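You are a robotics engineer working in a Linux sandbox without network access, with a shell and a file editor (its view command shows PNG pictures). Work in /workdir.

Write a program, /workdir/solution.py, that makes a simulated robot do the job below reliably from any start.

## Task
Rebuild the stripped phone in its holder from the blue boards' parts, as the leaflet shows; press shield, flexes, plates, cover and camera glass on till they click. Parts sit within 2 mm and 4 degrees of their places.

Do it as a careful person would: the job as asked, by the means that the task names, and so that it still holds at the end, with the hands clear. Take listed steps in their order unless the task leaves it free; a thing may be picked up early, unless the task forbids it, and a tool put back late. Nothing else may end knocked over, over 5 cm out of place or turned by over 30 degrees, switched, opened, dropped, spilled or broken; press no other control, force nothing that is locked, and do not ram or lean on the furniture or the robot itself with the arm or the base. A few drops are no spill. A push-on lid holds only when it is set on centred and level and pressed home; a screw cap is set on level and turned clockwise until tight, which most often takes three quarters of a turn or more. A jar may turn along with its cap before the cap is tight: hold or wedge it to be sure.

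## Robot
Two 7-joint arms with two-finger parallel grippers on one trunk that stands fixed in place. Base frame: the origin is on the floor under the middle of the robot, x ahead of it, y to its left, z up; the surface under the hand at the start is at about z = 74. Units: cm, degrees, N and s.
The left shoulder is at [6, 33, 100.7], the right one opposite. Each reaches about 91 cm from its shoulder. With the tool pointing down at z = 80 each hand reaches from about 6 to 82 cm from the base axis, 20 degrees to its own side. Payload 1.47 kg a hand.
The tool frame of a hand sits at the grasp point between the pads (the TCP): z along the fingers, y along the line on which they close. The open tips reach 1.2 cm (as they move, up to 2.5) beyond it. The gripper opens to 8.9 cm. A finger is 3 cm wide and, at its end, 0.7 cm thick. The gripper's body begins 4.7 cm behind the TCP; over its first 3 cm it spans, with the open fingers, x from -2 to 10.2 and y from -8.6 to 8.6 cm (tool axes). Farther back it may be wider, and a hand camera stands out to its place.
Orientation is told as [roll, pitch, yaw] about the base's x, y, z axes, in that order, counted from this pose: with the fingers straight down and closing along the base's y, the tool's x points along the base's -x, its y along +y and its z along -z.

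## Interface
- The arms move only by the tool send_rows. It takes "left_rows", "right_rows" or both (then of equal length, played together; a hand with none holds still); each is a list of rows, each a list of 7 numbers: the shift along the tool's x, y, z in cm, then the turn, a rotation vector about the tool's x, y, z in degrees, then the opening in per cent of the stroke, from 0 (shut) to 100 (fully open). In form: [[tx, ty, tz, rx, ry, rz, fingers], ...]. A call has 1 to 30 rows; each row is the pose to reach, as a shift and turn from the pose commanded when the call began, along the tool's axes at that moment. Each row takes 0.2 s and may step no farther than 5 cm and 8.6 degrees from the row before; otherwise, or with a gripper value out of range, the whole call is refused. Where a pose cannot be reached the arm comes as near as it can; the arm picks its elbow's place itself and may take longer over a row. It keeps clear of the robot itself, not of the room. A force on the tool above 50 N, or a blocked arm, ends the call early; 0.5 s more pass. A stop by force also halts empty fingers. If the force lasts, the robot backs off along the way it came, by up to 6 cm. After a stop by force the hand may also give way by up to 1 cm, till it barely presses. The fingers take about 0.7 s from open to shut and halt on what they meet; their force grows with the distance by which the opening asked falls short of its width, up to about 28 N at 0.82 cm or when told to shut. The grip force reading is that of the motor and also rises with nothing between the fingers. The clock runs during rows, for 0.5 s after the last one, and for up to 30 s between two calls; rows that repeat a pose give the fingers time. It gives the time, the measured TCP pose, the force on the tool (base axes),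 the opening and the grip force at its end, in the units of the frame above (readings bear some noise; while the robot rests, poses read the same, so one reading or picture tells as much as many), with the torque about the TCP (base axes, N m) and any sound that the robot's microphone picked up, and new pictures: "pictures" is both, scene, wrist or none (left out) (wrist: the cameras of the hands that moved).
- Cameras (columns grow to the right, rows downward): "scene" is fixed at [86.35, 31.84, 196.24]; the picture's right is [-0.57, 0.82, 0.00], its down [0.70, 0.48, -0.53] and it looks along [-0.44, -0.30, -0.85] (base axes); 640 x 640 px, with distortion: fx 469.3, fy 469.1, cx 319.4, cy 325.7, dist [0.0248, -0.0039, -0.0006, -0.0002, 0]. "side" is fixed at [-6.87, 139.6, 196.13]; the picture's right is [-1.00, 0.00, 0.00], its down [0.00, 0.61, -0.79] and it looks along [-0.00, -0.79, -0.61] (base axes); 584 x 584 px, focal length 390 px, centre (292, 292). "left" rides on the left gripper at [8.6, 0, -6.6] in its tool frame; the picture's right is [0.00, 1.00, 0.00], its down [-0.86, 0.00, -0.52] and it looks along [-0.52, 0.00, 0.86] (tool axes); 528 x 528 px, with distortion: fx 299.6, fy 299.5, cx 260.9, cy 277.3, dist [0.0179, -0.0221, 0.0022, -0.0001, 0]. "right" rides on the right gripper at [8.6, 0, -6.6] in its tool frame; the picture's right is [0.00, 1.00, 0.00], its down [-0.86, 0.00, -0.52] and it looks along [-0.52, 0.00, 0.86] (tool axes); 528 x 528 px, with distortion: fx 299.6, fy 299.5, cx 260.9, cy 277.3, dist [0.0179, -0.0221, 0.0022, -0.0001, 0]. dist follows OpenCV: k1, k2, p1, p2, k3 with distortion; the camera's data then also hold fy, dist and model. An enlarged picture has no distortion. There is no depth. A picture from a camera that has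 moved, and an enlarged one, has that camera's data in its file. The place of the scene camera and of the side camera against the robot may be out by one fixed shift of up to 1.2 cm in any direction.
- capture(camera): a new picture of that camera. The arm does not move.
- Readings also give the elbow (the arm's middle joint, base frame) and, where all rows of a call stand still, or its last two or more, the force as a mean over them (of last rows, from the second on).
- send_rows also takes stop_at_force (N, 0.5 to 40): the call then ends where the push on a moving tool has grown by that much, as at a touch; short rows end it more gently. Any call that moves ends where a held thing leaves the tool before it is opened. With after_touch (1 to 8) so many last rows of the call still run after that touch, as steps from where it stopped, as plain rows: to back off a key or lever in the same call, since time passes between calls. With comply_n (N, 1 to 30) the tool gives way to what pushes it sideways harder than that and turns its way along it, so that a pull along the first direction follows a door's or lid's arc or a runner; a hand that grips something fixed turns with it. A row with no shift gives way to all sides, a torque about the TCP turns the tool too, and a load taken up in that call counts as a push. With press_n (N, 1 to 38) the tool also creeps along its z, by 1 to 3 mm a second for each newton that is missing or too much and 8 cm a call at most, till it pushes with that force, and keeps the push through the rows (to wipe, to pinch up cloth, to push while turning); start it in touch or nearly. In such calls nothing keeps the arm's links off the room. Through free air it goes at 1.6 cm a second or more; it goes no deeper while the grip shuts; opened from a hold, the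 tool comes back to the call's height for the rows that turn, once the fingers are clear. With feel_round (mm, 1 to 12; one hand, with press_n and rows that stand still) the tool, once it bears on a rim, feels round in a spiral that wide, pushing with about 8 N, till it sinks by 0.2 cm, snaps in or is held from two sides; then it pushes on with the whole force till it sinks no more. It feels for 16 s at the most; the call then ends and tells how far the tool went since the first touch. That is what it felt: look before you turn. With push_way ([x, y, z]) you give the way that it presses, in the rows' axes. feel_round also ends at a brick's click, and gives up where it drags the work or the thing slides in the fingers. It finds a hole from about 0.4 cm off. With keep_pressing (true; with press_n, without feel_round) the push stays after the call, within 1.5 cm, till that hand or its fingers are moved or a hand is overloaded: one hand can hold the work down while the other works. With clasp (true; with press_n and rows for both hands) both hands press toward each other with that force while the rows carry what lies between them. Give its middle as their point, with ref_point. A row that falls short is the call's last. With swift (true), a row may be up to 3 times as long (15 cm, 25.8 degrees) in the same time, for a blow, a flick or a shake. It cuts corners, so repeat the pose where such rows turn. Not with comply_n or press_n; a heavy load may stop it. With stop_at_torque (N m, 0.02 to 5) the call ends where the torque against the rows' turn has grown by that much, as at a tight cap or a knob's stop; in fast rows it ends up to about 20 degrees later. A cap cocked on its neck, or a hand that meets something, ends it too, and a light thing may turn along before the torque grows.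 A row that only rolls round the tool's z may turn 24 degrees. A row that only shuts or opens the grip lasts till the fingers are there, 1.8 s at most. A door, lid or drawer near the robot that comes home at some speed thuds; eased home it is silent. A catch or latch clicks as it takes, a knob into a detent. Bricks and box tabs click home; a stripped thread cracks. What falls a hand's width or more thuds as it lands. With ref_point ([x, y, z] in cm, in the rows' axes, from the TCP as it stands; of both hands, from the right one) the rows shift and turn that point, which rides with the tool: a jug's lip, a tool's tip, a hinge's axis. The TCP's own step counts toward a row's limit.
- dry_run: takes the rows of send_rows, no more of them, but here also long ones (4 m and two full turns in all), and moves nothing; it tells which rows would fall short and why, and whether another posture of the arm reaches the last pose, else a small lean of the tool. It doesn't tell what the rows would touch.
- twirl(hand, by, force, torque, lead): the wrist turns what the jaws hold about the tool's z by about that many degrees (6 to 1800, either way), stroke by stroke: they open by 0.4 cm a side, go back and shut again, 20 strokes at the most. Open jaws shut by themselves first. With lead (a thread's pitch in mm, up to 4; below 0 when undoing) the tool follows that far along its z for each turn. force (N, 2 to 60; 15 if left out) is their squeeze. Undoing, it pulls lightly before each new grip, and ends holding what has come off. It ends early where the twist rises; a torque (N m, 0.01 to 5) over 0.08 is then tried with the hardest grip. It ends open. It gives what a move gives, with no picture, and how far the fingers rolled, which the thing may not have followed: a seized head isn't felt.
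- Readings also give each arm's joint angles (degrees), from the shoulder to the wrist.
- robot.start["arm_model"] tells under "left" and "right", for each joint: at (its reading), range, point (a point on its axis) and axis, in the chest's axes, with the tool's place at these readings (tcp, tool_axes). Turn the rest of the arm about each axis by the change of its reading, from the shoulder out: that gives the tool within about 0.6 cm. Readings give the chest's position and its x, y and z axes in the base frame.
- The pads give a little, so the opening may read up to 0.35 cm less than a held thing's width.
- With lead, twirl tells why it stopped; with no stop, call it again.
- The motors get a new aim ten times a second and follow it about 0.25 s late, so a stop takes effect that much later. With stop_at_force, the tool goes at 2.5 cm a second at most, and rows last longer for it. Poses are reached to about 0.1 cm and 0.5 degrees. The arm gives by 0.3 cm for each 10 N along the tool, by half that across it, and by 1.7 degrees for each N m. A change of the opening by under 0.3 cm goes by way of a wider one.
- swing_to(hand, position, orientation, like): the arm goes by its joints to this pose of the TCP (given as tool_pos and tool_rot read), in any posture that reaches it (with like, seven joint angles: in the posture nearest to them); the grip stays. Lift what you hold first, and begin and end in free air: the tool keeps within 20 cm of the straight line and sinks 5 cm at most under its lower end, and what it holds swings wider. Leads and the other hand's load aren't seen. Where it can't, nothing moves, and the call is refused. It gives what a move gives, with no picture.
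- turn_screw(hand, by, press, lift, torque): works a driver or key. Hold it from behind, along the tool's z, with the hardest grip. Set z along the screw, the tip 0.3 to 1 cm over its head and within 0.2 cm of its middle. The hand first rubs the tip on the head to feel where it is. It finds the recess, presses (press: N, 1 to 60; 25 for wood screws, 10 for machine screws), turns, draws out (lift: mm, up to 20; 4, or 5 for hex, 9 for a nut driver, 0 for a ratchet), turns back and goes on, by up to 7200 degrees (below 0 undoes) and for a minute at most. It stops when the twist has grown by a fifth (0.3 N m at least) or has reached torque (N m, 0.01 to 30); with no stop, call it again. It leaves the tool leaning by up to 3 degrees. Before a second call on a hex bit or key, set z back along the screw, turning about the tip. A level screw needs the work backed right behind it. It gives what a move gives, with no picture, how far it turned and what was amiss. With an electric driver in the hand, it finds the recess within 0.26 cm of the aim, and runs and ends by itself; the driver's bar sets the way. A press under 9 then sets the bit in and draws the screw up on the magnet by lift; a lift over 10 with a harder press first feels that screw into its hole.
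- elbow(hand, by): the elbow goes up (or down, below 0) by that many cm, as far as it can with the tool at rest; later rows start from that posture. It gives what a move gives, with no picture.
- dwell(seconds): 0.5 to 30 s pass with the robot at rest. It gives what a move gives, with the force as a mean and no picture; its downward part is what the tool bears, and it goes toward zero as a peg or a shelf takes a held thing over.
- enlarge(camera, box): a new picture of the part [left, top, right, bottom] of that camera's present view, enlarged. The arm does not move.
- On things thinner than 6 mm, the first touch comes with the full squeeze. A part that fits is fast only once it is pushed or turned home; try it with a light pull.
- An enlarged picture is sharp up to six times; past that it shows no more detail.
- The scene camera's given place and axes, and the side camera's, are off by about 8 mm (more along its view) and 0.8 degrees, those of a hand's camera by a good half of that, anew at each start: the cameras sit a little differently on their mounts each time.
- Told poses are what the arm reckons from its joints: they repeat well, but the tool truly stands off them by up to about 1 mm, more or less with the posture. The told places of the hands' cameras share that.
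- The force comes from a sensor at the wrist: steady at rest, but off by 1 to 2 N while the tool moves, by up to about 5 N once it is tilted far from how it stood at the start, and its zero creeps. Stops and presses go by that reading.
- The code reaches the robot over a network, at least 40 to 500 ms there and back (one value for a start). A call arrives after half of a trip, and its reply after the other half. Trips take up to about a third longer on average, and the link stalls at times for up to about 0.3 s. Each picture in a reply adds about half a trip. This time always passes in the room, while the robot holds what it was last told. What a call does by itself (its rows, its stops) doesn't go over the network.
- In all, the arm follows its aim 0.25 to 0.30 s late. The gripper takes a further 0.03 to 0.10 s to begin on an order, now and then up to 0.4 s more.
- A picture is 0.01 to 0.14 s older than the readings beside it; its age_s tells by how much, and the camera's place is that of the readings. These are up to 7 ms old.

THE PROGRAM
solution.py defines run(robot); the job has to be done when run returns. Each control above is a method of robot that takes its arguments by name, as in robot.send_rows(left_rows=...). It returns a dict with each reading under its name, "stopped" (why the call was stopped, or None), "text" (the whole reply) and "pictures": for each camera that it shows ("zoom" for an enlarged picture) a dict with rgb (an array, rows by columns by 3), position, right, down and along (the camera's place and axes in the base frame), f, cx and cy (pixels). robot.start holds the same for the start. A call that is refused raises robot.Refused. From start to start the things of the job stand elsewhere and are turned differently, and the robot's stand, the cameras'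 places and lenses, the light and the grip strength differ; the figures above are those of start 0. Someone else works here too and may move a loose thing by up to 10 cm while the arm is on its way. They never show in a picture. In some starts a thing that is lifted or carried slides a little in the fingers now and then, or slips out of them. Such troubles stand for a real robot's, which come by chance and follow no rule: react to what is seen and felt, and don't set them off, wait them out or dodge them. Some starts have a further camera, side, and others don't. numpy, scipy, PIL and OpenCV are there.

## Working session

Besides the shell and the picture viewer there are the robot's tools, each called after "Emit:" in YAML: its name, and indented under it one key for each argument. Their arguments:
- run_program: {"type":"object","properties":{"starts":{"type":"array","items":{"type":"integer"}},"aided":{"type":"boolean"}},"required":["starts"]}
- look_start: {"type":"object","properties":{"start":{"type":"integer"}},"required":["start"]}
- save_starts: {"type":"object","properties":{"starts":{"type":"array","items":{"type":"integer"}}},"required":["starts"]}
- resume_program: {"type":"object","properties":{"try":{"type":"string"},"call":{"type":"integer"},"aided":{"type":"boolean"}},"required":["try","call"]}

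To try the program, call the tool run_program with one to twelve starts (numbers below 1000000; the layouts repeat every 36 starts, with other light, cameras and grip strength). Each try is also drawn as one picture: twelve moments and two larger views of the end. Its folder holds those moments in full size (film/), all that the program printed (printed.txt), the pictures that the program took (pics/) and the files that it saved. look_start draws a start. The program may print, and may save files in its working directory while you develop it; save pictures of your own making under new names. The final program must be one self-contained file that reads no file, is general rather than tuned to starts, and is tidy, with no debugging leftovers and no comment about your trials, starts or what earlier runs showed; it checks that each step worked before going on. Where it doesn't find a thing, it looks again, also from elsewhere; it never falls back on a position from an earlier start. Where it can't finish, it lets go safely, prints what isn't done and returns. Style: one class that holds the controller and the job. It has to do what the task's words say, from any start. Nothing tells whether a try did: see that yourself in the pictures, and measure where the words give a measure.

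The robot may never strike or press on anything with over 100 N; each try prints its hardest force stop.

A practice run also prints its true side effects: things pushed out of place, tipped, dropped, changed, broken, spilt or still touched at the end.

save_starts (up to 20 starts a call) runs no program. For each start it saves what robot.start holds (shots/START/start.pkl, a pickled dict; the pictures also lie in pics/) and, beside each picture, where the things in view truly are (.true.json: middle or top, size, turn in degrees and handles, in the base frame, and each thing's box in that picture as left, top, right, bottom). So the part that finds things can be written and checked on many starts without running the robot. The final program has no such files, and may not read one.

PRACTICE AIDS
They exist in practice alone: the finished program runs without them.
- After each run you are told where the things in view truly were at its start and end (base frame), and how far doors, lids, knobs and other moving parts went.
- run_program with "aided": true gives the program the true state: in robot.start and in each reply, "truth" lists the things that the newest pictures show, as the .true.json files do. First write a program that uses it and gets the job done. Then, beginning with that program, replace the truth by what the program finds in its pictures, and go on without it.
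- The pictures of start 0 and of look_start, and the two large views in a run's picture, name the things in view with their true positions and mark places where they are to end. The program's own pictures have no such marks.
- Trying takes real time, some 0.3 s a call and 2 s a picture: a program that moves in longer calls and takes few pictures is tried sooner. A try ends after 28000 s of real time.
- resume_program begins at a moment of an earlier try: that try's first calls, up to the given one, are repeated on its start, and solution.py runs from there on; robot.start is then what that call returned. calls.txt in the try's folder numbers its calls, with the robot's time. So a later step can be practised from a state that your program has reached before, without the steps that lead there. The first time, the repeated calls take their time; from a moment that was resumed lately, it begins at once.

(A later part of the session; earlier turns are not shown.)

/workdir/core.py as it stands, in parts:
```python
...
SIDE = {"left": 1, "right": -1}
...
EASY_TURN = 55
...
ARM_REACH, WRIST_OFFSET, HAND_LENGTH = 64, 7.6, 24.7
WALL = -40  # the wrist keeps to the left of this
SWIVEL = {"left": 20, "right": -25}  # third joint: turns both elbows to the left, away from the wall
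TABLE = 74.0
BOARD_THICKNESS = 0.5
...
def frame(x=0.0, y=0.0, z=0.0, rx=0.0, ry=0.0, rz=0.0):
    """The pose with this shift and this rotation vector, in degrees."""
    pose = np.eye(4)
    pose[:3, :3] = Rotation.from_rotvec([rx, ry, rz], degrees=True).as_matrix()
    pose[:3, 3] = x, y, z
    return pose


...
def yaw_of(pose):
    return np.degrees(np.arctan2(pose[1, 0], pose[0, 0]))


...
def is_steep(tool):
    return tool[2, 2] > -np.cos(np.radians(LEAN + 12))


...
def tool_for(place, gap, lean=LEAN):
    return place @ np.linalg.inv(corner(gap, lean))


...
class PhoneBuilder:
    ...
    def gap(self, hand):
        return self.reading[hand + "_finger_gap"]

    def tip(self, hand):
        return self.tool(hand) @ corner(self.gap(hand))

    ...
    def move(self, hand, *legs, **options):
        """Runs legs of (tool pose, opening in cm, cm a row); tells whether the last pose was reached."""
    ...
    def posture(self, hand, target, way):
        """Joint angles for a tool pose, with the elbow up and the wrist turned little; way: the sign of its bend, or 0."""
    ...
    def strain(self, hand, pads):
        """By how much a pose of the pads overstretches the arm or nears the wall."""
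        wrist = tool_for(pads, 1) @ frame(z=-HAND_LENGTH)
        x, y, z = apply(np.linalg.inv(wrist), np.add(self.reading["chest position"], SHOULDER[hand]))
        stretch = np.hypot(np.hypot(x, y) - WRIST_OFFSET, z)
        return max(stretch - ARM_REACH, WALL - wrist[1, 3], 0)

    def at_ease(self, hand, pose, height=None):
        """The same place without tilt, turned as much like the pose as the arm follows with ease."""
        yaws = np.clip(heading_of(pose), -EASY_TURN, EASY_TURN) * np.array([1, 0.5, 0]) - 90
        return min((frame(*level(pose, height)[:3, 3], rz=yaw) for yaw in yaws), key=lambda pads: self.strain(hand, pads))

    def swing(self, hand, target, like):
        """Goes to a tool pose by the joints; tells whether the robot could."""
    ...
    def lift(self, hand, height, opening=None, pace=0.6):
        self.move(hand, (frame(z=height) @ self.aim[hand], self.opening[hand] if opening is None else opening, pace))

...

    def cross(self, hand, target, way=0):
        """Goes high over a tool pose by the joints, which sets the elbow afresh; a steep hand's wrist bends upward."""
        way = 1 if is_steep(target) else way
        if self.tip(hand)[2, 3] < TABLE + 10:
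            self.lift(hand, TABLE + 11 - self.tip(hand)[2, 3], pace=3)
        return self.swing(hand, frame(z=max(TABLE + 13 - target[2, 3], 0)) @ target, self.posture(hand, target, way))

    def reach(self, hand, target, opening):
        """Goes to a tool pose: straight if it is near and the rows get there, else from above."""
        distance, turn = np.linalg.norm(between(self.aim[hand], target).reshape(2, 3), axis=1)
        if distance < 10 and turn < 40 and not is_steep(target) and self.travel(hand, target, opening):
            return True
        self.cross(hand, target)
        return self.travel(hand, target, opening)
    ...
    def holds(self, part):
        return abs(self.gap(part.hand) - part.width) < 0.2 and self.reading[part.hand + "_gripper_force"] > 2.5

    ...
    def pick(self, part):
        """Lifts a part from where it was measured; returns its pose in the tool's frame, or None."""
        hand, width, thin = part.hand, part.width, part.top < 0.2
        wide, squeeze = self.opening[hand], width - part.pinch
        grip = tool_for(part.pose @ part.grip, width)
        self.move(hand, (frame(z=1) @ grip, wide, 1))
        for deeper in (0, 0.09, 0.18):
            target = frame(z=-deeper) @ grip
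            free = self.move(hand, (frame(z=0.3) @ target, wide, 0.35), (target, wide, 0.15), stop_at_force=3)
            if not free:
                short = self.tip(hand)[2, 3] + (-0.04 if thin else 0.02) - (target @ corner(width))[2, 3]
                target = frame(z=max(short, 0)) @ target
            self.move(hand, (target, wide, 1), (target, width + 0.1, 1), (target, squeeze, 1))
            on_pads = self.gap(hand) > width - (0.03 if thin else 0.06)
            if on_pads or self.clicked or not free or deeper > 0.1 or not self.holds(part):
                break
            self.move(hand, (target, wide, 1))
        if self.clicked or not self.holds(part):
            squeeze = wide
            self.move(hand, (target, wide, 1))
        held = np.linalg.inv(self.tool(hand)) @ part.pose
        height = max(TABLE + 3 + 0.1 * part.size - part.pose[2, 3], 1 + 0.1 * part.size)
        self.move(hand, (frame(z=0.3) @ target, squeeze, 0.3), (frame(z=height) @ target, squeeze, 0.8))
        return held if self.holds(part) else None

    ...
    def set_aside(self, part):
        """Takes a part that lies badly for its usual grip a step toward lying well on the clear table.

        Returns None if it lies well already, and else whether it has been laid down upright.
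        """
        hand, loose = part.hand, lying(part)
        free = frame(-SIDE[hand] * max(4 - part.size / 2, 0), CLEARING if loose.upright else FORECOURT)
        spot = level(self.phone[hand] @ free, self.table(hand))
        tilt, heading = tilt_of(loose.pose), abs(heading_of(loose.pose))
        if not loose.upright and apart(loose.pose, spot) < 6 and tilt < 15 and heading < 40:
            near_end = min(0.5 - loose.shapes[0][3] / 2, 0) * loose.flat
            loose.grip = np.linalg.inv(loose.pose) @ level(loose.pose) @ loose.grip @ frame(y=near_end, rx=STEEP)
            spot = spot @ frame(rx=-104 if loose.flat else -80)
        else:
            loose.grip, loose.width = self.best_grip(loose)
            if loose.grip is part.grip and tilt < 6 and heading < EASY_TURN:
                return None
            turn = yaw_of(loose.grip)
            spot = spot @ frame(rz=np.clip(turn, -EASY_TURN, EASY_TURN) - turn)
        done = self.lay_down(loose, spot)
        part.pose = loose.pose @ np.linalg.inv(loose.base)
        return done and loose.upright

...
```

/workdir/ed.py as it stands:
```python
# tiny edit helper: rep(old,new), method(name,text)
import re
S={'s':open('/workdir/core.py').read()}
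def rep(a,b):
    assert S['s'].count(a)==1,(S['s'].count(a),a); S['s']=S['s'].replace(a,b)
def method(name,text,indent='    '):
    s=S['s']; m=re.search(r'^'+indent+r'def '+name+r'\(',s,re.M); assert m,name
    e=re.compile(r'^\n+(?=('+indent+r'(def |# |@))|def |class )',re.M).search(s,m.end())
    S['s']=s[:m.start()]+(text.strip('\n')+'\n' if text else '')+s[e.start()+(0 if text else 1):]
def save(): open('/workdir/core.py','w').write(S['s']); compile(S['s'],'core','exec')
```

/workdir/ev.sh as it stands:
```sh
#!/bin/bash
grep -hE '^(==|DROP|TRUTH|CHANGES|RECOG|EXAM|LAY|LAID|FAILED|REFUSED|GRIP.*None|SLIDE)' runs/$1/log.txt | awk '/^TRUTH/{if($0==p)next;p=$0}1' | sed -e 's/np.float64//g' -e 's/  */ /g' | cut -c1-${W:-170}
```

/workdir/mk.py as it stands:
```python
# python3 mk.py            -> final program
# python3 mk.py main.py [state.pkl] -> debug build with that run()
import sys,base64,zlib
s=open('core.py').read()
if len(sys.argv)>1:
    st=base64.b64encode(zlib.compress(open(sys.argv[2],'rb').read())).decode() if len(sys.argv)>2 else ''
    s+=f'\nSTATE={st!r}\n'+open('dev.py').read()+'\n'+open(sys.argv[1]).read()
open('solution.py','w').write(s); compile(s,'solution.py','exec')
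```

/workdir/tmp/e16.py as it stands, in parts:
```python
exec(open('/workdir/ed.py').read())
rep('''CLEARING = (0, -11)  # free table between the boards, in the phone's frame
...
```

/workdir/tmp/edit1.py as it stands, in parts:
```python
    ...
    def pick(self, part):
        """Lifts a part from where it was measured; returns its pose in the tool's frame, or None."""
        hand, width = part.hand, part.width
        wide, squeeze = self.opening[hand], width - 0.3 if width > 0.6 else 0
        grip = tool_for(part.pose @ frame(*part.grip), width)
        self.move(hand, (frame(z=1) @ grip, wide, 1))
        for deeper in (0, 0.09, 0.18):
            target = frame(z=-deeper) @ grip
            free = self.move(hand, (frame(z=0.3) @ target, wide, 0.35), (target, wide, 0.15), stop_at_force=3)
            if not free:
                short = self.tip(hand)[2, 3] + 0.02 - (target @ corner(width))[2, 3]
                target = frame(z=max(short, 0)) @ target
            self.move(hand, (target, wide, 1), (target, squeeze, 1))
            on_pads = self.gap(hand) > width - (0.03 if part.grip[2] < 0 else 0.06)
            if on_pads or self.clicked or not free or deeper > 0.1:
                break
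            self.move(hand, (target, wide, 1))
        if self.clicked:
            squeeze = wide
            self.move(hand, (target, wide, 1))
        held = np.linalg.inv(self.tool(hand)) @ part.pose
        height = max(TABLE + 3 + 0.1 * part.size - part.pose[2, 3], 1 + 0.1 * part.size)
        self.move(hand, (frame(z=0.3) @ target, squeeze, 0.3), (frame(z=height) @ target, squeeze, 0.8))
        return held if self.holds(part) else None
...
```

Emit:
run_program:
  starts: [1,2,3,4,5,6,7,8]
  aided: true

```text
start 1: the program crashed; ended at 547 s after 318 calls; force stops 0; side effects: none; picture: runs/041_start1/film.png
truly, at the start (base frame, cm): green main board middle [66.5, 30.6, 75.5], turned -85.0 degrees; blue dock board middle [58.2, -6.2, 75.5], turned -116.0 degrees; ear speaker middle [58.9, 31.2, 75.5], turned -85.0 degrees; front camera middle [59.3, 27.0, 75.6], turned -85.0 degrees; main camera middle [59.6, 22.8, 75.7], turned -85.0 degrees; wide camera middle [63.5, 23.1, 75.7], turned -85.0 degrees; speaker box middle [55.8, -11.1, 75.6], turned -116.0 degrees; coin motor middle [53.8, -15.0, 75.5], turned -116.0 degrees; headphone jack middle [52.1, -18.6, 75.6], turned -116.0 degrees; slim battery middle [63.0, -10.1, 75.5], turned -116.0 degrees; charging coil middle [57.8, -19.0, 75.4], turned -116.0 degrees; chip shield middle [67.8, 24.7, 75.3], turned -85.0 degrees; long flex middle [67.5, -13.8, 75.2], turned -116.0 degrees; battery flex middle [62.0, -21.7, 75.2], turned -116.0 degrees; board cover plate middle [73.6, 30.3, 75.4], turned -85.0 degrees; dock cover plate middle [75.0, 24.6, 75.4], turned -85.0 degrees
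truly, at the end (base frame, cm): green main board middle [66.5, 30.6, 75.5], turned -85.0 degrees; blue dock board middle [58.2, -6.2, 75.5], turned -116.0 degrees; ear speaker middle [59.0, 31.1, 75.5], turned 95.0 degrees; front camera middle [59.3, 27.0, 75.6], turned -85.0 degrees; main camera middle [59.6, 22.8, 75.7], turned -85.0 degrees; wide camera middle [63.5, 23.1, 75.7], turned -85.0 degrees; speaker box middle [55.8, -11.1, 75.6], turned -116.0 degrees; coin motor middle [53.8, -15.0, 75.5], turned -116.0 degrees; headphone jack middle [52.1, -18.6, 75.6], turned -116.0 degrees; slim battery middle [63.0, -10.1, 75.5], turned -116.0 degrees; charging coil middle [57.8, -18.7, 75.4], turned -117.0 degrees; chip shield middle [67.8, 24.7, 75.3], turned -85.0 degrees; long flex middle [67.5, -13.8, 75.2], turned -116.0 degrees; battery flex middle [62.0, -21.7, 75.2], turned -116.0 degrees; board cover plate middle [73.6, 30.3, 75.4], turned -85.0 degrees; dock cover plate middle [75.0, 24.6, 75.4], turned -85.0 degrees
>> charging coil 0 ok 193 | ear speaker 0 ok 76
Traceback (most recent call last):
  File "solution.py", line 1472, in run
    raise SystemError('end of harness')
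SystemError: end of harness

start 2: the program crashed; ended at 94 s after 68 calls; force stops 0; side effects: none; picture: runs/041_start2/film.png
truly, at the start (base frame, cm): green main board middle [64.6, 31.4, 75.5], turned -89.0 degrees; blue dock board middle [59.8, -10.6, 75.5], turned -83.0 degrees; ear speaker middle [57.1, 32.5, 75.5], turned -89.0 degrees; front camera middle [57.1, 28.3, 75.6], turned -89.0 degrees; main camera middle [57.2, 24.1, 75.7], turned -89.0 degrees; wide camera middle [61.1, 24.1, 75.7], turned -89.0 degrees; speaker box middle [60.5, -16.0, 75.6], turned -83.0 degrees; coin motor middle [61.0, -20.4, 75.5], turned -83.0 degrees; headphone jack middle [61.5, -24.3, 75.6], turned -83.0 degrees; slim battery middle [65.9, -11.3, 75.5], turned -83.0 degrees; charging coil middle [66.5, -21.5, 75.4], turned -83.0 degrees; chip shield middle [65.5, 25.4, 75.3], turned -89.0 degrees; long flex middle [71.7, -11.8, 75.2], turned -83.0 degrees; battery flex middle [71.5, -21.5, 75.2], turned -83.0 degrees; board cover plate middle [71.6, 30.7, 75.4], turned -89.0 degrees; dock cover plate middle [72.7, 24.9, 75.4], turned -89.0 degrees
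truly, at the end (base frame, cm): green main board middle [64.6, 31.4, 75.5], turned -89.0 degrees; blue dock board middle [59.8, -10.6, 75.5], turned -83.0 degrees; ear speaker middle [57.1, 32.5, 75.5], turned -89.0 degrees; front camera middle [57.1, 28.3, 75.6], turned -89.0 degrees; main camera middle [57.2, 24.1, 75.7], turned -89.0 degrees; wide camera middle [61.1, 24.1, 75.7], turned -89.0 degrees; speaker box middle [60.5, -16.0, 75.6], turned -83.0 degrees; coin motor middle [61.0, -20.4, 75.5], turned -83.0 degrees; headphone jack middle [61.5, -24.3, 75.6], turned -83.0 degrees; slim battery middle [65.9, -11.3, 75.5], turned -83.0 degrees; charging coil middle [66.5, -21.5, 75.4], turned -83.0 degrees; chip shield middle [48.5, 11.7, 74.1], turned -90.0 degrees; long flex middle [71.7, -11.8, 75.2], turned -83.0 degrees; battery flex middle [71.5, -21.5, 75.2], turned -83.0 degrees; board cover plate middle [71.6, 30.7, 75.4], turned -89.0 degrees; dock cover plate middle [72.7, 24.9, 75.4], turned -89.0 degrees
Traceback (most recent call last):
  File "solution.py", line 1465, in run
    if name in FLAT: b.flip(part); b.keep = True; part.pose = frame(rx=180) @ part.pose; part.pose[:3, 3] = b.phone[part.hand][:3, 3] - [26, 0, 1.6]
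                     ~~~~~~^^^^^^
  File "solution.py", line 1451, in flip
    s.lay_down(loose, spot @ frame(rz=turn * SIDE[hand])); s.confirm(part, loose.pose) if not turn else None
                                                           ~~~~~~~~~^^^^^^^^^^^^^^^^^^
  File "solution.py", line 968, in confirm
    if not quality or tilt_of(part.pose) > 6 or part.clicks and self.near_seat(part):
                                                                ~~~~~~~~~~~~~~^^^^^^
  File "solution.py", line 909, in near_seat
    return np.linalg.norm((part.pose - self.goal(part, self.phone[part.hand]))[:3, 3]) < 1.1 and tilt_of(part.pose) < 30
                                       ~~~~~~~~~^^^^^^^^^^^^^^^^^^^^^^^^^^^^^
  File "solution.py", line 906, in goal
    return level(frame(z=self.floor[part.hand] - doubt) @ phone @ self.seat_of(part))
                                                                  ~~~~~~~~~~~~^^^^^^
  File "solution.py", line 901, in seat_of
    return self.fitted[part.seat[0]] @ frame(*part.seat[1:])
           ~~~~~~~~~~~^^^^^^^^^^^^^^
KeyError: 'main board'

start 3: the program crashed; ended at 164 s after 95 calls; force stops 0; side effects: none; picture: runs/041_start3/film.png
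truly, at the start (base frame, cm): green main board middle [66.5, 30.5, 75.5], turned -92.0 degrees; blue dock board middle [55.1, -8.7, 75.5], turned -82.0 degrees; ear speaker middle [59.0, 32.0, 75.5], turned -92.0 degrees; front camera middle [58.9, 27.8, 75.6], turned -92.0 degrees; main camera middle [58.8, 23.6, 75.7], turned -92.0 degrees; wide camera middle [62.6, 23.4, 75.7], turned -92.0 degrees; speaker box middle [55.8, -14.1, 75.6], turned -82.0 degrees; coin motor middle [56.3, -18.4, 75.5], turned -82.0 degrees; headphone jack middle [56.9, -22.4, 75.6], turned -82.0 degrees; slim battery middle [61.2, -9.3, 75.5], turned -82.0 degrees; charging coil middle [61.8, -19.5, 75.4], turned -82.0 degrees; chip shield middle [67.1, 24.5, 75.3], turned -92.0 degrees; long flex middle [67.0, -9.7, 75.2], turned -82.0 degrees; battery flex middle [66.9, -19.4, 75.2], turned -82.0 degrees; board cover plate middle [73.4, 29.5, 75.4], turned -92.0 degrees; dock cover plate middle [74.3, 23.7, 75.4], turned -92.0 degrees
truly, at the end (base frame, cm): green main board middle [66.5, 30.5, 75.5], turned -92.0 degrees; blue dock board middle [55.1, -8.7, 75.5], turned -82.0 degrees; ear speaker middle [59.0, 32.0, 75.5], turned -92.0 degrees; front camera middle [58.9, 27.8, 75.6], turned -92.0 degrees; main camera middle [58.8, 23.6, 75.7], turned -92.0 degrees; wide camera middle [62.6, 23.4, 75.7], turned -92.0 degrees; speaker box middle [55.8, -14.1, 75.6], turned -82.0 degrees; slim battery middle [61.2, -9.3, 75.5], turned -82.0 degrees; charging coil middle [61.8, -19.5, 75.4], turned -82.0 degrees; chip shield middle [67.1, 24.5, 75.3], turned -92.0 degrees; long flex middle [67.0, -9.7, 75.2], turned -82.0 degrees; battery flex middle [43.5, 5.8, 74.1],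 turned -177.0 degrees; board cover plate middle [73.4, 29.5, 75.4], turned -92.0 degrees; dock cover plate middle [74.3, 23.7, 75.4], turned -92.0 degrees; purple back cover middle [75.6, -12.6, 75.8], turned -82.0 degrees; camera glass middle [80.9, 27.1, 75.5], turned -92.0 degrees
Traceback (most recent call last):
  File "solution.py", line 1467, in run
    b.fit_part(part); res = 'ok'
    ~~~~~~~~~~^^^^^^
  File "solution.py", line 1385, in fit_part
    s.save(part.name); TAG[0] = part.name.replace(' ', '_'); return super().fit_part(part)
                                                                    ~~~~~~~~~~~~~~~~^^^^^^
  File "solution.py", line 1257, in fit_part
    self.locate(part)
    ~~~~~~~~~~~^^^^^^
  File "solution.py", line 1023, in locate
    if self.recognised(part, spots[:4]):
       ~~~~~~~~~~~~~~~^^^^^^^^^^^^^^^^^
  File "solution.py", line 1006, in recognised
    if tilt_of(pose) > 6 and not self.near_seat(part) or self.confirm(part, pose):
                                 ~~~~~~~~~~~~~~^^^^^^
  File "solution.py", line 909, in near_seat
    return np.linalg.norm((part.pose - self.goal(part, self.phone[part.hand]))[:3, 3]) < 1.1 and tilt_of(part.pose) < 30
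                                       ~~~~~~~~~^^^^^^^^^^^^^^^^^^^^^^^^^^^^^
  File "solution.py", line 906, in goal
    return level(frame(z=self.floor[part.hand] - doubt) @ phone @ self.seat_of(part))
                                                                  ~~~~~~~~~~~~^^^^^^
  File "solution.py", line 901, in seat_of
    return self.fitted[part.seat[0]] @ frame(*part.seat[1:])
           ~~~~~~~~~~~^^^^^^^^^^^^^^
KeyError: 'main board'

start 4: the program crashed; ended at 318 s after 208 calls; force stops 0; side effects: none; picture: runs/041_start4/film.png
truly, at the start (base frame, cm): green main board middle [67.4, 26.9, 75.5], turned -92.0 degrees; blue dock board middle [61.9, -19.7, 75.5], turned -71.0 degrees; ear speaker middle [60.0, 28.4, 75.5], turned -92.0 degrees; main camera middle [59.7, 20.0, 75.7], turned -92.0 degrees; wide camera middle [63.6, 19.8, 75.7], turned -92.0 degrees; speaker box middle [63.6, -24.8, 75.6], turned -71.0 degrees; coin motor middle [65.1, -29.0, 75.5], turned -71.0 degrees; headphone jack middle [66.3, -32.8, 75.6], turned -71.0 degrees; slim battery middle [68.1, -19.1, 75.5], turned -71.0 degrees; charging coil middle [70.7, -29.0, 75.4], turned -71.0 degrees; chip shield middle [68.0, 20.9, 75.3], turned -92.0 degrees; long flex middle [73.8, -18.4, 75.2], turned -71.0 degrees; battery flex middle [75.6, -28.0, 75.2], turned -71.0 degrees; board cover plate middle [74.4, 25.8, 75.4], turned -92.0 degrees; dock cover plate middle [75.2, 20.0, 75.4], turned -92.0 degrees; purple back cover middle [82.9, -19.6, 75.8], turned -71.0 degrees
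truly, at the end (base frame, cm): green main board middle [67.4, 26.9, 75.5], turned -92.0 degrees; blue dock board middle [61.9, -19.7, 75.5], turned -71.0 degrees; ear speaker middle [60.0, 28.4, 75.5], turned -92.0 degrees; front camera middle [59.8, 24.2, 75.6], turned -92.0 degrees; main camera middle [59.7, 20.0, 75.7], turned -92.0 degrees; wide camera middle [63.6, 19.9, 75.7], turned -2.0 degrees; speaker box middle [63.6, -24.8, 75.6], turned -71.0 degrees; coin motor middle [65.1, -29.0, 75.5], turned -71.0 degrees; headphone jack middle [66.3, -32.8, 75.6], turned -71.0 degrees; slim battery middle [68.1, -19.1, 75.5], turned -71.0 degrees; charging coil middle [70.7, -29.0, 75.4], turned -71.0 degrees; chip shield middle [68.0, 20.9, 75.3], turned -92.0 degrees; long flex middle [73.8, -18.4, 75.2], turned -71.0 degrees; battery flex middle [75.6, -28.0, 75.2], turned -71.0 degrees; board cover plate middle [74.4, 25.8, 75.4], turned -92.0 degrees; dock cover plate middle [75.3, 20.1, 75.4], turned -92.0 degrees
>> dock plate 180 ok 112 | wide camera 0 ok 50
Traceback (most recent call last):
  File "solution.py", line 1472, in run
    raise SystemError('end of harness')
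SystemError: end of harness

start 5: the program crashed; ended at 317 s after 195 calls; force stops 0; side effects: none; picture: runs/041_start5/film.png
truly, at the start (base frame, cm): green main board middle [61.0, 29.2, 75.5], turned -84.0 degrees; blue dock board middle [47.4, -10.6, 75.5], turned -89.0 degrees; ear speaker middle [53.4, 29.5, 75.5], turned -84.0 degrees; front camera middle [53.9, 25.4, 75.6], turned -84.0 degrees; main camera middle [54.4, 21.2, 75.7], turned -84.0 degrees; wide camera middle [58.3, 21.6, 75.7], turned -84.0 degrees; speaker box middle [47.5, -16.0, 75.6], turned -89.0 degrees; coin motor middle [47.6, -20.4, 75.5], turned -89.0 degrees; headphone jack middle [47.7, -24.4, 75.6], turned -89.0 degrees; slim battery middle [53.5, -11.9, 75.5], turned -89.0 degrees; charging coil middle [52.9, -22.1, 75.4], turned -89.0 degrees; chip shield middle [62.5, 23.3, 75.3], turned -84.0 degrees; long flex middle [59.2, -13.0, 75.2], turned -89.0 degrees; battery flex middle [58.0, -22.6, 75.2], turned -89.0 degrees; board cover plate middle [68.1, 29.2, 75.4], turned -84.0 degrees; dock cover plate middle [69.7, 23.5, 75.4], turned -84.0 degrees
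truly, at the end (base frame, cm): green main board middle [61.0, 29.2, 75.5], turned -84.0 degrees; blue dock board middle [47.4, -10.6, 75.5], turned -89.0 degrees; ear speaker middle [53.4, 29.5, 75.5], turned -84.0 degrees; front camera middle [53.9, 25.4, 75.6], turned -84.0 degrees; main camera middle [54.4, 21.2, 75.7], turned -84.0 degrees; wide camera middle [58.3, 21.6, 75.7], turned -84.0 degrees; speaker box middle [47.5, -16.0, 75.6], turned -89.0 degrees; coin motor middle [47.5, -20.2, 75.5], turned -68.0 degrees; headphone jack middle [47.7, -24.4, 75.6], turned -89.0 degrees; slim battery middle [53.5, -11.9, 75.5], turned -89.0 degrees; charging coil middle [52.9, -21.9, 75.4], turned 91.0 degrees; chip shield middle [62.5, 23.3, 75.3], turned -84.0 degrees; long flex middle [59.0, -13.1, 75.2], turned -93.0 degrees; battery flex middle [58.0, -22.6, 75.2], turned -89.0 degrees; board cover plate middle [68.1, 29.2, 75.4], turned -84.0 degrees; dock cover plate middle [69.7, 23.5, 75.4], turned -84.0 degrees
>> charging coil 0 ok 98 | coin motor 0 ok 51
Traceback (most recent call last):
  File "solution.py", line 1472, in run
    raise SystemError('end of harness')
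SystemError: end of harness

start 6: the program crashed; ended at 186 s after 100 calls; force stops 0; side effects: none; picture: runs/041_start6/film.png
truly, at the start (base frame, cm): green main board middle [65.7, 30.9, 75.5], turned -91.0 degrees; blue dock board middle [55.4, -13.9, 75.5], turned -70.0 degrees; ear speaker middle [58.3, 32.2, 75.5], turned -91.0 degrees; front camera middle [58.2, 28.0, 75.6], turned -91.0 degrees; main camera middle [58.1, 23.8, 75.7], turned -91.0 degrees; wide camera middle [62.0, 23.7, 75.7], turned -91.0 degrees; speaker box middle [57.2, -18.9, 75.6], turned -70.0 degrees; coin motor middle [58.7, -23.1, 75.5], turned -70.0 degrees; headphone jack middle [60.1, -26.9, 75.6], turned -70.0 degrees; slim battery middle [61.5, -13.2, 75.5], turned -70.0 degrees; charging coil middle [64.3, -23.0, 75.4], turned -70.0 degrees; chip shield middle [66.4, 24.9, 75.3], turned -91.0 degrees; long flex middle [67.3, -12.3, 75.2], turned -70.0 degrees; battery flex middle [69.2, -21.9, 75.2], turned -70.0 degrees; board cover plate middle [72.7, 29.9, 75.4], turned -91.0 degrees; dock cover plate middle [73.6, 24.1, 75.4], turned -91.0 degrees
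truly, at the end (base frame, cm): green main board middle [65.7, 30.9, 75.5], turned -91.0 degrees; blue dock board middle [55.4, -13.9, 75.5], turned -70.0 degrees; ear speaker middle [58.3, 32.2, 75.5], turned -91.0 degrees; front camera middle [58.2, 28.0, 75.6], turned -91.0 degrees; main camera middle [58.1, 23.8, 75.7], turned -91.0 degrees; wide camera middle [62.0, 23.7, 75.7], turned -91.0 degrees; speaker box middle [57.2, -18.9, 75.6], turned -70.0 degrees; slim battery middle [61.5, -13.2, 75.5], turned -70.0 degrees; charging coil middle [64.3, -23.0, 75.4], turned -70.0 degrees; chip shield middle [66.4, 24.9, 75.3], turned -91.0 degrees; long flex middle [67.3, -12.3, 75.2], turned -70.0 degrees; battery flex middle [43.3, 5.6, 75.1], turned -5.0 degrees; board cover plate middle [72.7, 29.9, 75.4], turned -91.0 degrees; dock cover plate middle [73.6, 24.1, 75.4], turned -91.0 degrees; purple back cover middle [76.4, -13.3, 75.8], turned -70.0 degrees; camera glass middle [80.2, 27.6, 75.5], turned -91.0 degrees
Traceback (most recent call last):
  File "solution.py", line 1467, in run
    b.fit_part(part); res = 'ok'
    ~~~~~~~~~~^^^^^^
  File "solution.py", line 1385, in fit_part
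    s.save(part.name); TAG[0] = part.name.replace(' ', '_'); return super().fit_part(part)
                                                                    ~~~~~~~~~~~~~~~~^^^^^^
  File "solution.py", line 1257, in fit_part
    self.locate(part)
    ~~~~~~~~~~~^^^^^^
  File "solution.py", line 1023, in locate
    if self.recognised(part, spots[:4]):
       ~~~~~~~~~~~~~~~^^^^^^^^^^^^^^^^^
  File "solution.py", line 1006, in recognised
    if tilt_of(pose) > 6 and not self.near_seat(part) or self.confirm(part, pose):
                                 ~~~~~~~~~~~~~~^^^^^^
  File "solution.py", line 909, in near_seat
    return np.linalg.norm((part.pose - self.goal(part, self.phone[part.hand]))[:3, 3]) < 1.1 and tilt_of(part.pose) < 30
                                       ~~~~~~~~~^^^^^^^^^^^^^^^^^^^^^^^^^^^^^
  File "solution.py", line 906, in goal
    return level(frame(z=self.floor[part.hand] - doubt) @ phone @ self.seat_of(part))
                                                                  ~~~~~~~~~~~~^^^^^^
  File "solution.py", line 901, in seat_of
    return self.fitted[part.seat[0]] @ frame(*part.seat[1:])
           ~~~~~~~~~~~^^^^^^^^^^^^^^
KeyError: 'main board'

start 7: the program crashed; ended at 340 s after 224 calls; force stops 0; side effects: none; picture: runs/041_start7/film.png
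truly, at the start (base frame, cm): green main board middle [66.6, 31.2, 75.5], turned -93.0 degrees; blue dock board middle [56.0, -12.7, 75.5], turned -80.0 degrees; ear speaker middle [59.1, 32.7, 75.5], turned -93.0 degrees; front camera middle [58.9, 28.5, 75.6], turned -93.0 degrees; main camera middle [58.7, 24.4, 75.7], turned -93.0 degrees; wide camera middle [62.6, 24.2, 75.7], turned -93.0 degrees; speaker box middle [56.9, -18.0, 75.6], turned -80.0 degrees; coin motor middle [57.6, -22.3, 75.5], turned -80.0 degrees; headphone jack middle [58.3, -26.3, 75.6], turned -80.0 degrees; slim battery middle [62.1, -13.0, 75.5], turned -80.0 degrees; charging coil middle [63.1, -23.2, 75.4], turned -80.0 degrees; chip shield middle [67.1, 25.1, 75.3], turned -93.0 degrees; long flex middle [67.9, -13.2, 75.2], turned -80.0 degrees; battery flex middle [68.2, -22.9, 75.2], turned -80.0 degrees; board cover plate middle [73.5, 30.0, 75.4], turned -93.0 degrees; dock cover plate middle [74.2, 24.2, 75.4], turned -93.0 degrees
truly, at the end (base frame, cm): green main board middle [66.4, 31.1, 75.5], turned -93.0 degrees; blue dock board middle [55.6, -12.7, 75.5], turned -98.0 degrees; ear speaker middle [59.1, 32.7, 75.5], turned -93.0 degrees; front camera middle [58.9, 28.5, 75.6], turned -93.0 degrees; main camera middle [58.7, 24.3, 75.7], turned -93.0 degrees; wide camera middle [62.6, 24.1, 75.7], turned -93.0 degrees; speaker box middle [57.1, -17.9, 75.6], turned -81.0 degrees; coin motor middle [57.6, -22.3, 75.5], turned -80.0 degrees; headphone jack middle [58.3, -26.3, 75.6], turned -80.0 degrees; slim battery middle [62.1, -13.0, 75.5], turned -80.0 degrees; charging coil middle [63.1, -23.2, 75.4], turned -80.0 degrees; chip shield middle [67.1, 25.1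, 75.3], turned -93.0 degrees; long flex middle [67.9, -13.2, 75.2], turned -80.0 degrees; battery flex middle [68.2, -22.9, 75.2], turned -80.0 degrees; board cover plate middle [73.5, 30.0, 75.4], turned -93.0 degrees; dock cover plate middle [74.2, 24.2, 75.4], turned -93.0 degrees
>> main board 180 ok 113 | speaker box 40 ok 65
Traceback (most recent call last):
  File "solution.py", line 1472, in run
    raise SystemError('end of harness')
SystemError: end of harness

start 8: the program crashed; ended at 109 s after 76 calls; force stops 0; side effects: none; picture: runs/041_start8/film.png
truly, at the start (base frame, cm): green main board middle [64.8, 24.8, 75.5], turned -87.0 degrees; blue dock board middle [62.9, -14.1, 75.5], turned -107.0 degrees; ear speaker middle [57.3, 25.5, 75.5], turned -87.0 degrees; front camera middle [57.5, 21.3, 75.6], turned -87.0 degrees; main camera middle [57.8, 17.1, 75.7], turned -87.0 degrees; wide camera middle [61.7, 17.4, 75.7], turned -87.0 degrees; speaker box middle [61.3, -19.3, 75.6], turned -107.0 degrees; coin motor middle [60.0, -23.5, 75.5], turned -107.0 degrees; headphone jack middle [58.8, -27.3, 75.6], turned -107.0 degrees; slim battery middle [68.2, -17.2, 75.5], turned -107.0 degrees; charging coil middle [64.5, -26.8, 75.4], turned -107.0 degrees; chip shield middle [66.0, 18.8, 75.3], turned -87.0 degrees; long flex middle [73.3, -20.1, 75.2], turned -107.0 degrees; battery flex middle [69.1, -28.8, 75.2], turned -107.0 degrees; board cover plate middle [71.9, 24.4, 75.4], turned -87.0 degrees; dock cover plate middle [73.2, 18.6, 75.4], turned -87.0 degrees
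truly, at the end (base frame, cm): green main board middle [64.8, 24.8, 75.5], turned -87.0 degrees; blue dock board middle [62.9, -14.1, 75.5], turned -107.0 degrees; ear speaker middle [57.3, 25.5, 75.5], turned -87.0 degrees; front camera middle [57.5, 21.3, 75.6], turned -87.0 degrees; main camera middle [57.8, 17.1, 75.7], turned -87.0 degrees; wide camera middle [61.7, 17.4, 75.7], turned -87.0 degrees; speaker box middle [61.3, -19.3, 75.6], turned -107.0 degrees; coin motor middle [60.0, -23.5, 75.5], turned -107.0 degrees; headphone jack middle [58.8, -27.3, 75.6], turned -107.0 degrees; slim battery middle [68.2, -17.2, 75.5], turned -107.0 degrees; charging coil middle [64.5, -26.8, 75.4], turned -107.0 degrees; chip shield middle [66.0, 18.8, 75.3], turned -87.0 degrees; long flex middle [73.3, -20.1, 75.2], turned -107.0 degrees; battery flex middle [69.1, -28.8, 75.2], turned -107.0 degrees; board cover plate middle [71.9, 24.4, 75.4], turned -87.0 degrees; dock cover plate middle [73.2, 18.6, 75.4], turned -87.0 degrees
Traceback (most recent call last):
  File "solution.py", line 1467, in run
    b.fit_part(part); res = 'ok'
    ~~~~~~~~~~^^^^^^
  File "solution.py", line 1385, in fit_part
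    s.save(part.name); TAG[0] = part.name.replace(' ', '_'); return super().fit_part(part)
                                                                    ~~~~~~~~~~~~~~~~^^^^^^
  File "solution.py", line 1257, in fit_part
    self.locate(part)
    ~~~~~~~~~~~^^^^^^
  File "solution.py", line 1025, in locate
    if earlier and any(self.confirm(part, level(place)) for place in (last, part.pedestal)):
                   ~~~^^^^^^^^^^^^^^^^^^^^^^^^^^^^^^^^^^^^^^^^^^^^^^^^^^^^^^^^^^^^^^^^^^^^^
  File "solution.py", line 1025, in <genexpr>
    if earlier and any(self.confirm(part, level(place)) for place in (last, part.pedestal)):
                       ~~~~~~~~~~~~^^^^^^^^^^^^^^^^^^^^
  File "solution.py", line 968, in confirm
    if not quality or tilt_of(part.pose) > 6 or part.clicks and self.near_seat(part):
                                                                ~~~~~~~~~~~~~~^^^^^^
  File "solution.py", line 909, in near_seat
    return np.linalg.norm((part.pose - self.goal(part, self.phone[part.hand]))[:3, 3]) < 1.1 and tilt_of(part.pose) < 30
                                       ~~~~~~~~~^^^^^^^^^^^^^^^^^^^^^^^^^^^^^
  File "solution.py", line 906, in goal
    return level(frame(z=self.floor[part.hand] - doubt) @ phone @ self.seat_of(part))
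                                                                  ~~~~~~~~~~~~^^^^^^
  File "solution.py", line 901, in seat_of
    return self.fitted[part.seat[0]] @ frame(*part.seat[1:])
           ~~~~~~~~~~~^^^^^^^^^^^^^^
KeyError: 'back cover'
```

```bash
cd /workdir; for s in 1 4 5 7; do echo "--- $s"; W=140 ./ev.sh 041_start$s | grep -v '^CHANGES\|^RECOG'; done
```

```text
--- 1
LAY charging coil upright (3.4, 2.3) heading -26 tilt 0 grip [ 0. 0. -0.1 0. 0. 90. ] to -90 0
LAID True
LAY charging coil upright (3.4, 2.3) heading -90 tilt 0 grip [ 1.2 -0. -0.1 16.5 16.5 88.9] to 90 104
GRIP charging coil None
LAID False
DROP flipped charging coil
== charging coil: state 84 t=152.2
REFUSED swing_to it found no way there; nothing moved
EXAMINED charging coil 0.86 [43.47 6.27 73.96] 180 0 cpu 7
TRUTH [43.5, 6.2, 74.1] 180.0 0
LAY charging coil upright (3.4, 2.3) heading -90 tilt 0 grip [ 0. 0. -0.1 0. 0. 0. ] to 0 0
REFUSED swing_to it found no way there; nothing moved
LAID False
REFUSED swing_to it found no way there; nothing moved
EXAMINED charging coil 0 cpu 6
EXAMINED charging coil 0 cpu 6
EXAMINED charging coil 0 cpu 6
EXAMINED charging coil 0 cpu 6
EXAMINED charging coil 0.82 [48.8 3.3 73.93] -180 0 cpu 6
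TRUTH [48.9, 3.3, 74.1] -180.0 0
LAY charging coil upright (3.4, 2.3) heading -90 tilt 0 grip [ 0. 0. -0.1 0. 0. 90. ] to -35 0
LAID True
== ear speaker: state 239 t=419.4
DROP ear speaker 0.58 -63 [64.72 22.318 80.22 ]
EXAMINED ear speaker 0.82 [64.48 24.38 74.55] -16 0 cpu 6
TRUTH [64.5, 24.4, 74.7] 164.0 0
LAY ear speaker upright (0.9, 1.5) heading 74 tilt 0 grip [0. 0.3 0.2 0. 0. 0. ] to 0 0
LAID True
--- 4
LAY dock plate upright (2.4, 5.3) heading -2 tilt 0 grip [ 0. 0. -0.1 0. 0. 0. ] to 0 0
LAID True
LAY dock plate upright (2.4, 5.3) heading 0 tilt 0 grip [ 0. -2.2 -0.1 21. 0. 0. ] to 0 104
LAID True
DROP flipped dock plate
== dock plate: state 89 t=131.0
EXAMINED dock plate 0.95 [50.85 4.94 74.11] 91 180 cpu 11
TRUTH [50.8, 5.0, 74.1] -89.0 180
LAY dock plate overturned ((2.4), (5.3)) heading 1 tilt 0 grip [-0. -2.1 -0.1 21. 0. -0. ] to 0 104
LAID True
EXAMINED dock plate 0.84 [50.95 4.9 74.05] -88 0 cpu 11
TRUTH [51.0, 4.9, 74.1] -88.0 0
== wide camera: state 158 t=249.5
DROP wide camera 0.54 -64 [70.276 13.477 79.688]
EXAMINED wide camera 0.8 [67.72 9.52 73.97] -53 0 cpu 4
TRUTH [67.7, 9.6, 74.4] 37.0 0
--- 5
LAY charging coil upright (3.4, 2.3) heading 1 tilt 0 grip [ 0. 0. -0.1 0. 0. 90. ] to -90 0
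LAID True
LAY charging coil upright (3.4, 2.3) heading -90 tilt 0 grip [ 1.2 -0. -0.1 16.5 16.5 88.9] to 90 104
GRIP charging coil None
LAID False
DROP flipped charging coil
== charging coil: state 78 t=134.0
EXAMINED charging coil 0.91 [43.39 6.24 73.95] 0 0 cpu 7
TRUTH [43.5, 6.2, 74.1] -180.0 0
LAY charging coil upright (3.4, 2.3) heading 90 tilt 0 grip [ 0. 0. -0.1 0. 0. 0. ] to 0 0
LAID True
== coin motor: state 144 t=237.4
DROP coin motor 0.51 -49 [59.075 -8.616 79.826]
EXAMINED coin motor 0.79 [57.15 3.16 73.95] -97 4 cpu 4
TRUTH [57.3, 3.1, 74.2] -74.0 0
--- 7
LAY main board upright (2.7, 3.6) heading -3 tilt 0 grip [ 0. 0.4 -0.1 0. 0. 0. ] to 0 0
LAID True
LAY main board upright (2.7, 3.6) heading 0 tilt 0 grip [ 0. -1.3 -0.1 21. 0. 0. ] to 0 104
LAID True
DROP flipped main board
== main board: state 90 t=130.6
EXAMINED main board 0.92 [44.6 10.93 74.22] -87 180 cpu 10
TRUTH [44.6, 10.8, 74.2] -87.0 180
LAY main board overturned ((2.7), (3.6)) heading 3 tilt 0 grip [ 0. -1.3 -0.1 21. -0. -0. ] to 0 104
LAID True
EXAMINED main board 0.88 [44.99 10.78 73.86] -90 3 cpu 9
TRUTH [45.0, 10.7, 74.2] -90.0 0
== speaker box: state 159 t=240.9
DROP speaker box 0.53 -58 [61.907 -7.709 80.735]
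EXAMINED speaker box 0.8 [ 57.43 -13.35 74.99] -72 35 cpu 13
TRUTH [57.5, -13.2, 75.1] -73.0 40
LAY speaker box upright (2.3, 1.3) heading 18 tilt 35 grip [ 0. 0.5 0.2 20. 0. 0. ] to 0 0
LAID True
```

```bash
cd /workdir && for s in 2 3 6 8; do echo "--- $s"; W=170 ./ev.sh 041_start$s ; done
```

```text
--- 2
LAY chip shield upright (1.46, 1.86) heading 1 tilt 0 grip [ 0. 0.2 -0.1 0. 0. 0. ] to 0 0
LAID True
--- 3
LAY battery flex upright (2.2, 0.85) heading 8 tilt 0 grip [ 0. 0. -0.1 0. 0. 90. ] to -90 0
LAID True
LAY battery flex upright (2.2, 0.85) heading -90 tilt 0 grip [ 0.6 -0. -0.1 16.5 16.5 88.9] to 90 104
GRIP battery flex None
LAID False
DROP flipped battery flex
== battery flex: state 79 t=141.9
REFUSED swing_to it found no way there; nothing moved
CHANGES c013 [([43.8, 5.5], 0.76), ([66.6, -19.2], 0.76), ([76.5, 19.6], 0.27)]
RECOGNISE r014_battery_flex [43.8 5.5] [([43.4, 5.8, 74.2], -177, 11, 0.93), ([43.4, 5.8, 74.2], -177, 11, 0.93), ([43.4, 5.8, 74.2], -177, 11, 0.93)]
EXAMINED battery flex 0.93 [43.37 5.76 74.19] -177 11 cpu 9
TRUTH [43.5, 5.8, 74.1] -177.0 10
--- 6
LAY battery flex upright (2.2, 0.85) heading 20 tilt 0 grip [ 0. 0. -0.1 0. 0. 90. ] to -90 0
LAID True
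LAY battery flex upright (2.2, 0.85) heading -90 tilt 0 grip [ 0.6 -0. -0.1 16.5 16.5 88.9] to 90 104
LAID True
DROP flipped battery flex
== battery flex: state 83 t=157.9
REFUSED swing_to it found no way there; nothing moved
CHANGES c014 [([69.1, -22.0], 0.77), ([43.6, 5.1], 0.73)]
RECOGNISE r015_battery_flex [43.6 5.1] [([43.2, 5.5, 75.1], -176, 76, 0.74), ([43.2, 5.6, 75.1], -180, 76, 0.74), ([43.2, 5.5, 75.1], -176, 76, 0.73)]
EXAMINED battery flex 0.74 [43.29 5.54 75.11] -176 76 cpu 10
TRUTH [43.3, 5.6, 75.1] -5.0 90
--- 8
LAY camera glass upright (3.25, 1.73) heading 3 tilt 0 grip [ 0. 0. 0.1 0. 0. -90. ] to 90 0
REFUSED swing_to it found no way there; nothing moved
LAID False
LAY camera glass upright (3.25, 1.73) heading 3 tilt 0 grip [ -1.1 -0. -0. 16.5 -16.5 -88.9] to -90 104
REFUSED swing_to it found no way there; nothing moved
LAID False
DROP flipped camera glass
== camera glass: state 57 t=86.2
CHANGES c015 []
```

```bash
cd /workdir && grep -B3 -A3 REFUSED runs/041_start1/log.txt | grep -v '^ *fit\|^RECOG' | cut -c1-260 | sed -e 's/gap.*E \[/E [/' ; echo; grep -B2 -A4 REFUSED runs/041_start8/log.txt | cut -c1-260 | sed -e 's/gap.*E \[/E [/'; grep -B8 'GRIP charging coil None' runs/041_start5/log.txt | cut -c1-200
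```

```text
DROP flipped charging coil
== charging coil: state 84 t=152.2
#85 t153.7 r tip [42.041  6.233 84.993] yaw -91.3 tilt [20.7  0. ] E [  9 -20 127] J [ 87  16 -20 132 -90  54 144] 
REFUSED swing_to it found no way there; nothing moved
#86 t157.6 r tip [43.312  8.304 84.604] yaw -140.5 tilt [1.5 0.9] E [ 13 -12 121] J [ 75  37 -14  89 -35  78 128]  right hand out of reach, approached as far as the arm can: row 12 (row 12: the arm would meet the other arm; shor
#87 t159.8 r tip [45.427 -4.274 97.985] yaw -90.1 tilt [-13.8  -0.1] E [  7 -36 130] J [ 67 -13 -23 131 -39  44  69] 
#88 t161.4 r tip [45.469 -4.25  97.969] yaw -90.1 tilt [-13.8  -0. ] E [  7 -36 130] J [ 67 -13 -23 131 -39  44  69] 
--
LAY charging coil upright (3.4, 2.3) heading -90 tilt 0 grip [ 0.   0.  -0.1  0.   0.   0. ] to 0 0
#112 t201.7 r tip [43.51   6.176 76.773] yaw -176.3 tilt [ 0. -0.] E [ 17  -7 110] J [ 72  62 -26  60  -6  96 139]  right hand out of reach, approached as far as the arm can: row 8 (row 8: the arm would meet the other arm; short
#113 t202.8 r tip [43.51   6.186 76.783] yaw -176.3 tilt [ 0. -0.] E [ 17  -7 110] J [ 72  62 -26  60  -6  96 139]  right hand out of reach, approached as far as the arm can: row 1 (row 1: the arm would meet the other arm; shor
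REFUSED swing_to it found no way there; nothing moved
#114 t204.4 r tip [43.501  6.186 76.783] yaw -176.2 tilt [ 0. -0.] E [ 17  -7 110] J [ 72  62 -26  60  -6  96 139]  right hand out of reach, approached as far as the arm can: row 1 (row 1: the arm would meet the other arm; short
LAID False
#115 t205.5 r tip [43.51   6.186 76.783] yaw -176.3 tilt [ 0. -0.] E [ 17  -7 110] J [ 72  62 -26  60  -6  96 139]  right hand out of reach, approached as far as the arm can: row 1 (row 1: the arm would meet the other arm; shor
REFUSED swing_to it found no way there; nothing moved
#116 t207.4 r tip [43.504  6.149 76.746] yaw -176.2 tilt [ 0. -0.] E [ 17  -7 110] J [ 72  62 -26  60  -6  96 139] 
CHANGES c017 [([55.3, -3.4], 0.67), ([55.4, -10.6], 0.66), ([52.9, -8.8], 0.65), ([40.6, 5.6], 0.55), ([35.9, 11.2], 0.51), ([59.2, -10.6], 0.5)]
#118 t209.8 r tip [43.503  6.149 76.746] yaw -176.3 tilt [ 0. -0.] E [ 17  -7 110] J [ 72  62 -26  60  -6  96 139]  right hand out of reach, approached as far as the arm can: row 1 (row 1: the arm would meet the other arm; shor

LAY camera glass upright (3.25, 1.73) heading 3 tilt 0 grip [  0.    0.    0.1   0.    0.  -90. ] to 90 0
#54 t79.0 l tip [79.444 22.698 84.992] yaw -86.5 tilt [-0.2 -0. ] E [ 29  35 120] J [ -8  40  17  92 -75  14  73] 
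REFUSED swing_to it found no way there; nothing moved
#55 t84.0 l tip [79.216 22.434 83.971] yaw -176.1 tilt [0.  0.1] E [ 35  38 103] J [-18  82  64  28 -18  80 -85]  left hand out of reach, approached as far as the arm can: row 20 (row 20: the arm is stretched; short by 1.0 cm a
LAID False
LAY camera glass upright (3.25, 1.73) heading 3 tilt 0 grip [ -1.1  -0.   -0.   16.5 -16.5 -88.9] to -90 104
#56 t84.9 l tip [79.259 22.659 84.939] yaw -175.8 tilt [-0.1  0.1] E [ 35  37 103] J [-17  82  65  25 -19  81 -85] 
REFUSED swing_to it found no way there; nothing moved
#57 t86.2 l tip [79.017 23.048 84.942] yaw -175.9 tilt [6.1 0.1] E [ 35  39 103] J [-20  80  54  30  -2  79 -91]  left hand out of reach, approached as far as the arm can: row 2 (row 2: the arm is stretched; short by 0.3 cm and 
LAID False
DROP flipped camera glass
== camera glass: state 57 t=86.2
#71 t125.1 r tip [42.22   6.163 76.669] yaw -90.1 tilt [20.9 -0.1] gap 2.97 0.1N F [0.0, 0.8, 0.0] E [  9 -14 124] J [ 88  30 -22 128 -96  50 156] 
#72 t126.1 r tip [42.216  6.166 76.666] yaw -90.0 tilt [20.8 -0.1] gap 2.97 0.0N F [0.3, 0.4, -0.4] E [  9 -14 124] J [ 88  30 -22 128 -96  50 156] 
  fit f012_charging_coil q=1.00 d=[0.077 0.001 0.    0.    0.    0.265] at [43.361  6.199 74.153] -179.64
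#74 t127.7 r tip [42.135  6.157 75.036] yaw -89.6 tilt [20.8 -0.1] gap 2.97 0.0N F [0.5, 0.5, -0.1] E [  9 -13 123] J [ 88  33 -21 128 -97  50 159] 
#75 t129.2 r tip [42.135  6.227 74.086] yaw -89.6 tilt [20.8 -0.1] gap 2.97 0.0N F [0.3, 0.0, 0.1] E [  9 -12 122] J [ 87  35 -21 127 -98  50 160] 
#76 t131.2 r tip [42.174  6.23  74.103] yaw -89.5 tilt [20.8 -0.1] gap 2.01 0.2N F [0.6, 0.3, 0.4] E [  9 -12 122] J [ 87  35 -21 127 -98  50 160] stopped in row 3 (right hand): the held thing left th
#77 t132.2 r tip [42.134  6.217 74.027] yaw -89.6 tilt [20.8 -0.1] gap 3.0 0.1N F [0.1, 0.1, -0.1] E [  9 -12 122] J [ 87  35 -21 127 -98  50 160] 
#78 t134.0 r tip [42.114  6.146 77.177] yaw -89.6 tilt [20.8 -0.2] gap 3.0 0.0N F [0.4, 0.5, -0.1] E [  9 -15 124] J [ 87  29 -21 129 -97  50 156] 
GRIP charging coil None
```

```bash
cd /workdir && cat > tmp/e17.py <<'E'
exec(open('/workdir/ed.py').read())
rep('''WALL = -40  # the wrist keeps to the left of this
''','''WALL = -40  # the wrist keeps to the left of this
OVERSTEP = 17  # and no farther than this on the side of the other arm
''')
rep('''"""By how much a pose of the pads overstretches the arm or nears the wall."""''','''"""By how much a pose of the pads overstretches the arm, or nears the wall or the other arm."""''')
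rep("return max(stretch - ARM_REACH, WALL - wrist[1, 3], 0)","return max(stretch - ARM_REACH, WALL - wrist[1, 3], -SIDE[hand] * wrist[1, 3] - OVERSTEP, 0)")
method('cross','''
    def cross(self, hand, target, way=0):
        """Goes high over a tool pose by the joints, which sets the elbow afresh; a steep hand's wrist bends upward."""
        high = frame(z=max(TABLE + 13 - target[2, 3], 0)) @ target
        like = self.posture(hand, target, 1 if is_steep(target) else way)
        if self.tip(hand)[2, 3] < TABLE + 10:
            self.lift(hand, TABLE + 11 - self.tip(hand)[2, 3], pace=3)
        if self.swing(hand, high, like):
            return True
        straight = frame(*self.tip(hand)[:2, 3], max(self.tip(hand)[2, 3], TABLE + 11), rz=-90)
        self.move(hand, (tool_for(straight, self.gap(hand)), self.opening[hand], 2))
        return self.swing(hand, high, like)
''')
rep("max(4 - part.size / 2, 0)","max(6 - part.size / 2, 0)")
rep('''            turn = yaw_of(loose.grip)
            spot = spot @ frame(rz=np.clip(turn, -EASY_TURN, EASY_TURN) - turn)
''','''            turn = frame(rz=yaw_of(loose.grip))
            spot = self.at_ease(hand, spot @ turn) @ np.linalg.inv(turn)
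''')
rep("if on_pads or self.clicked or not free or deeper > 0.1 or not self.holds(part):","if on_pads or self.clicked or not free or deeper > 0.1:")
save()
E
python3 tmp/e17.py && cp core.py core_v10.py && cat m0.py && python3 mk.py m0.py
```

```text
def run(robot):
    b=Dev(robot); b.work(); b.save('end')
```

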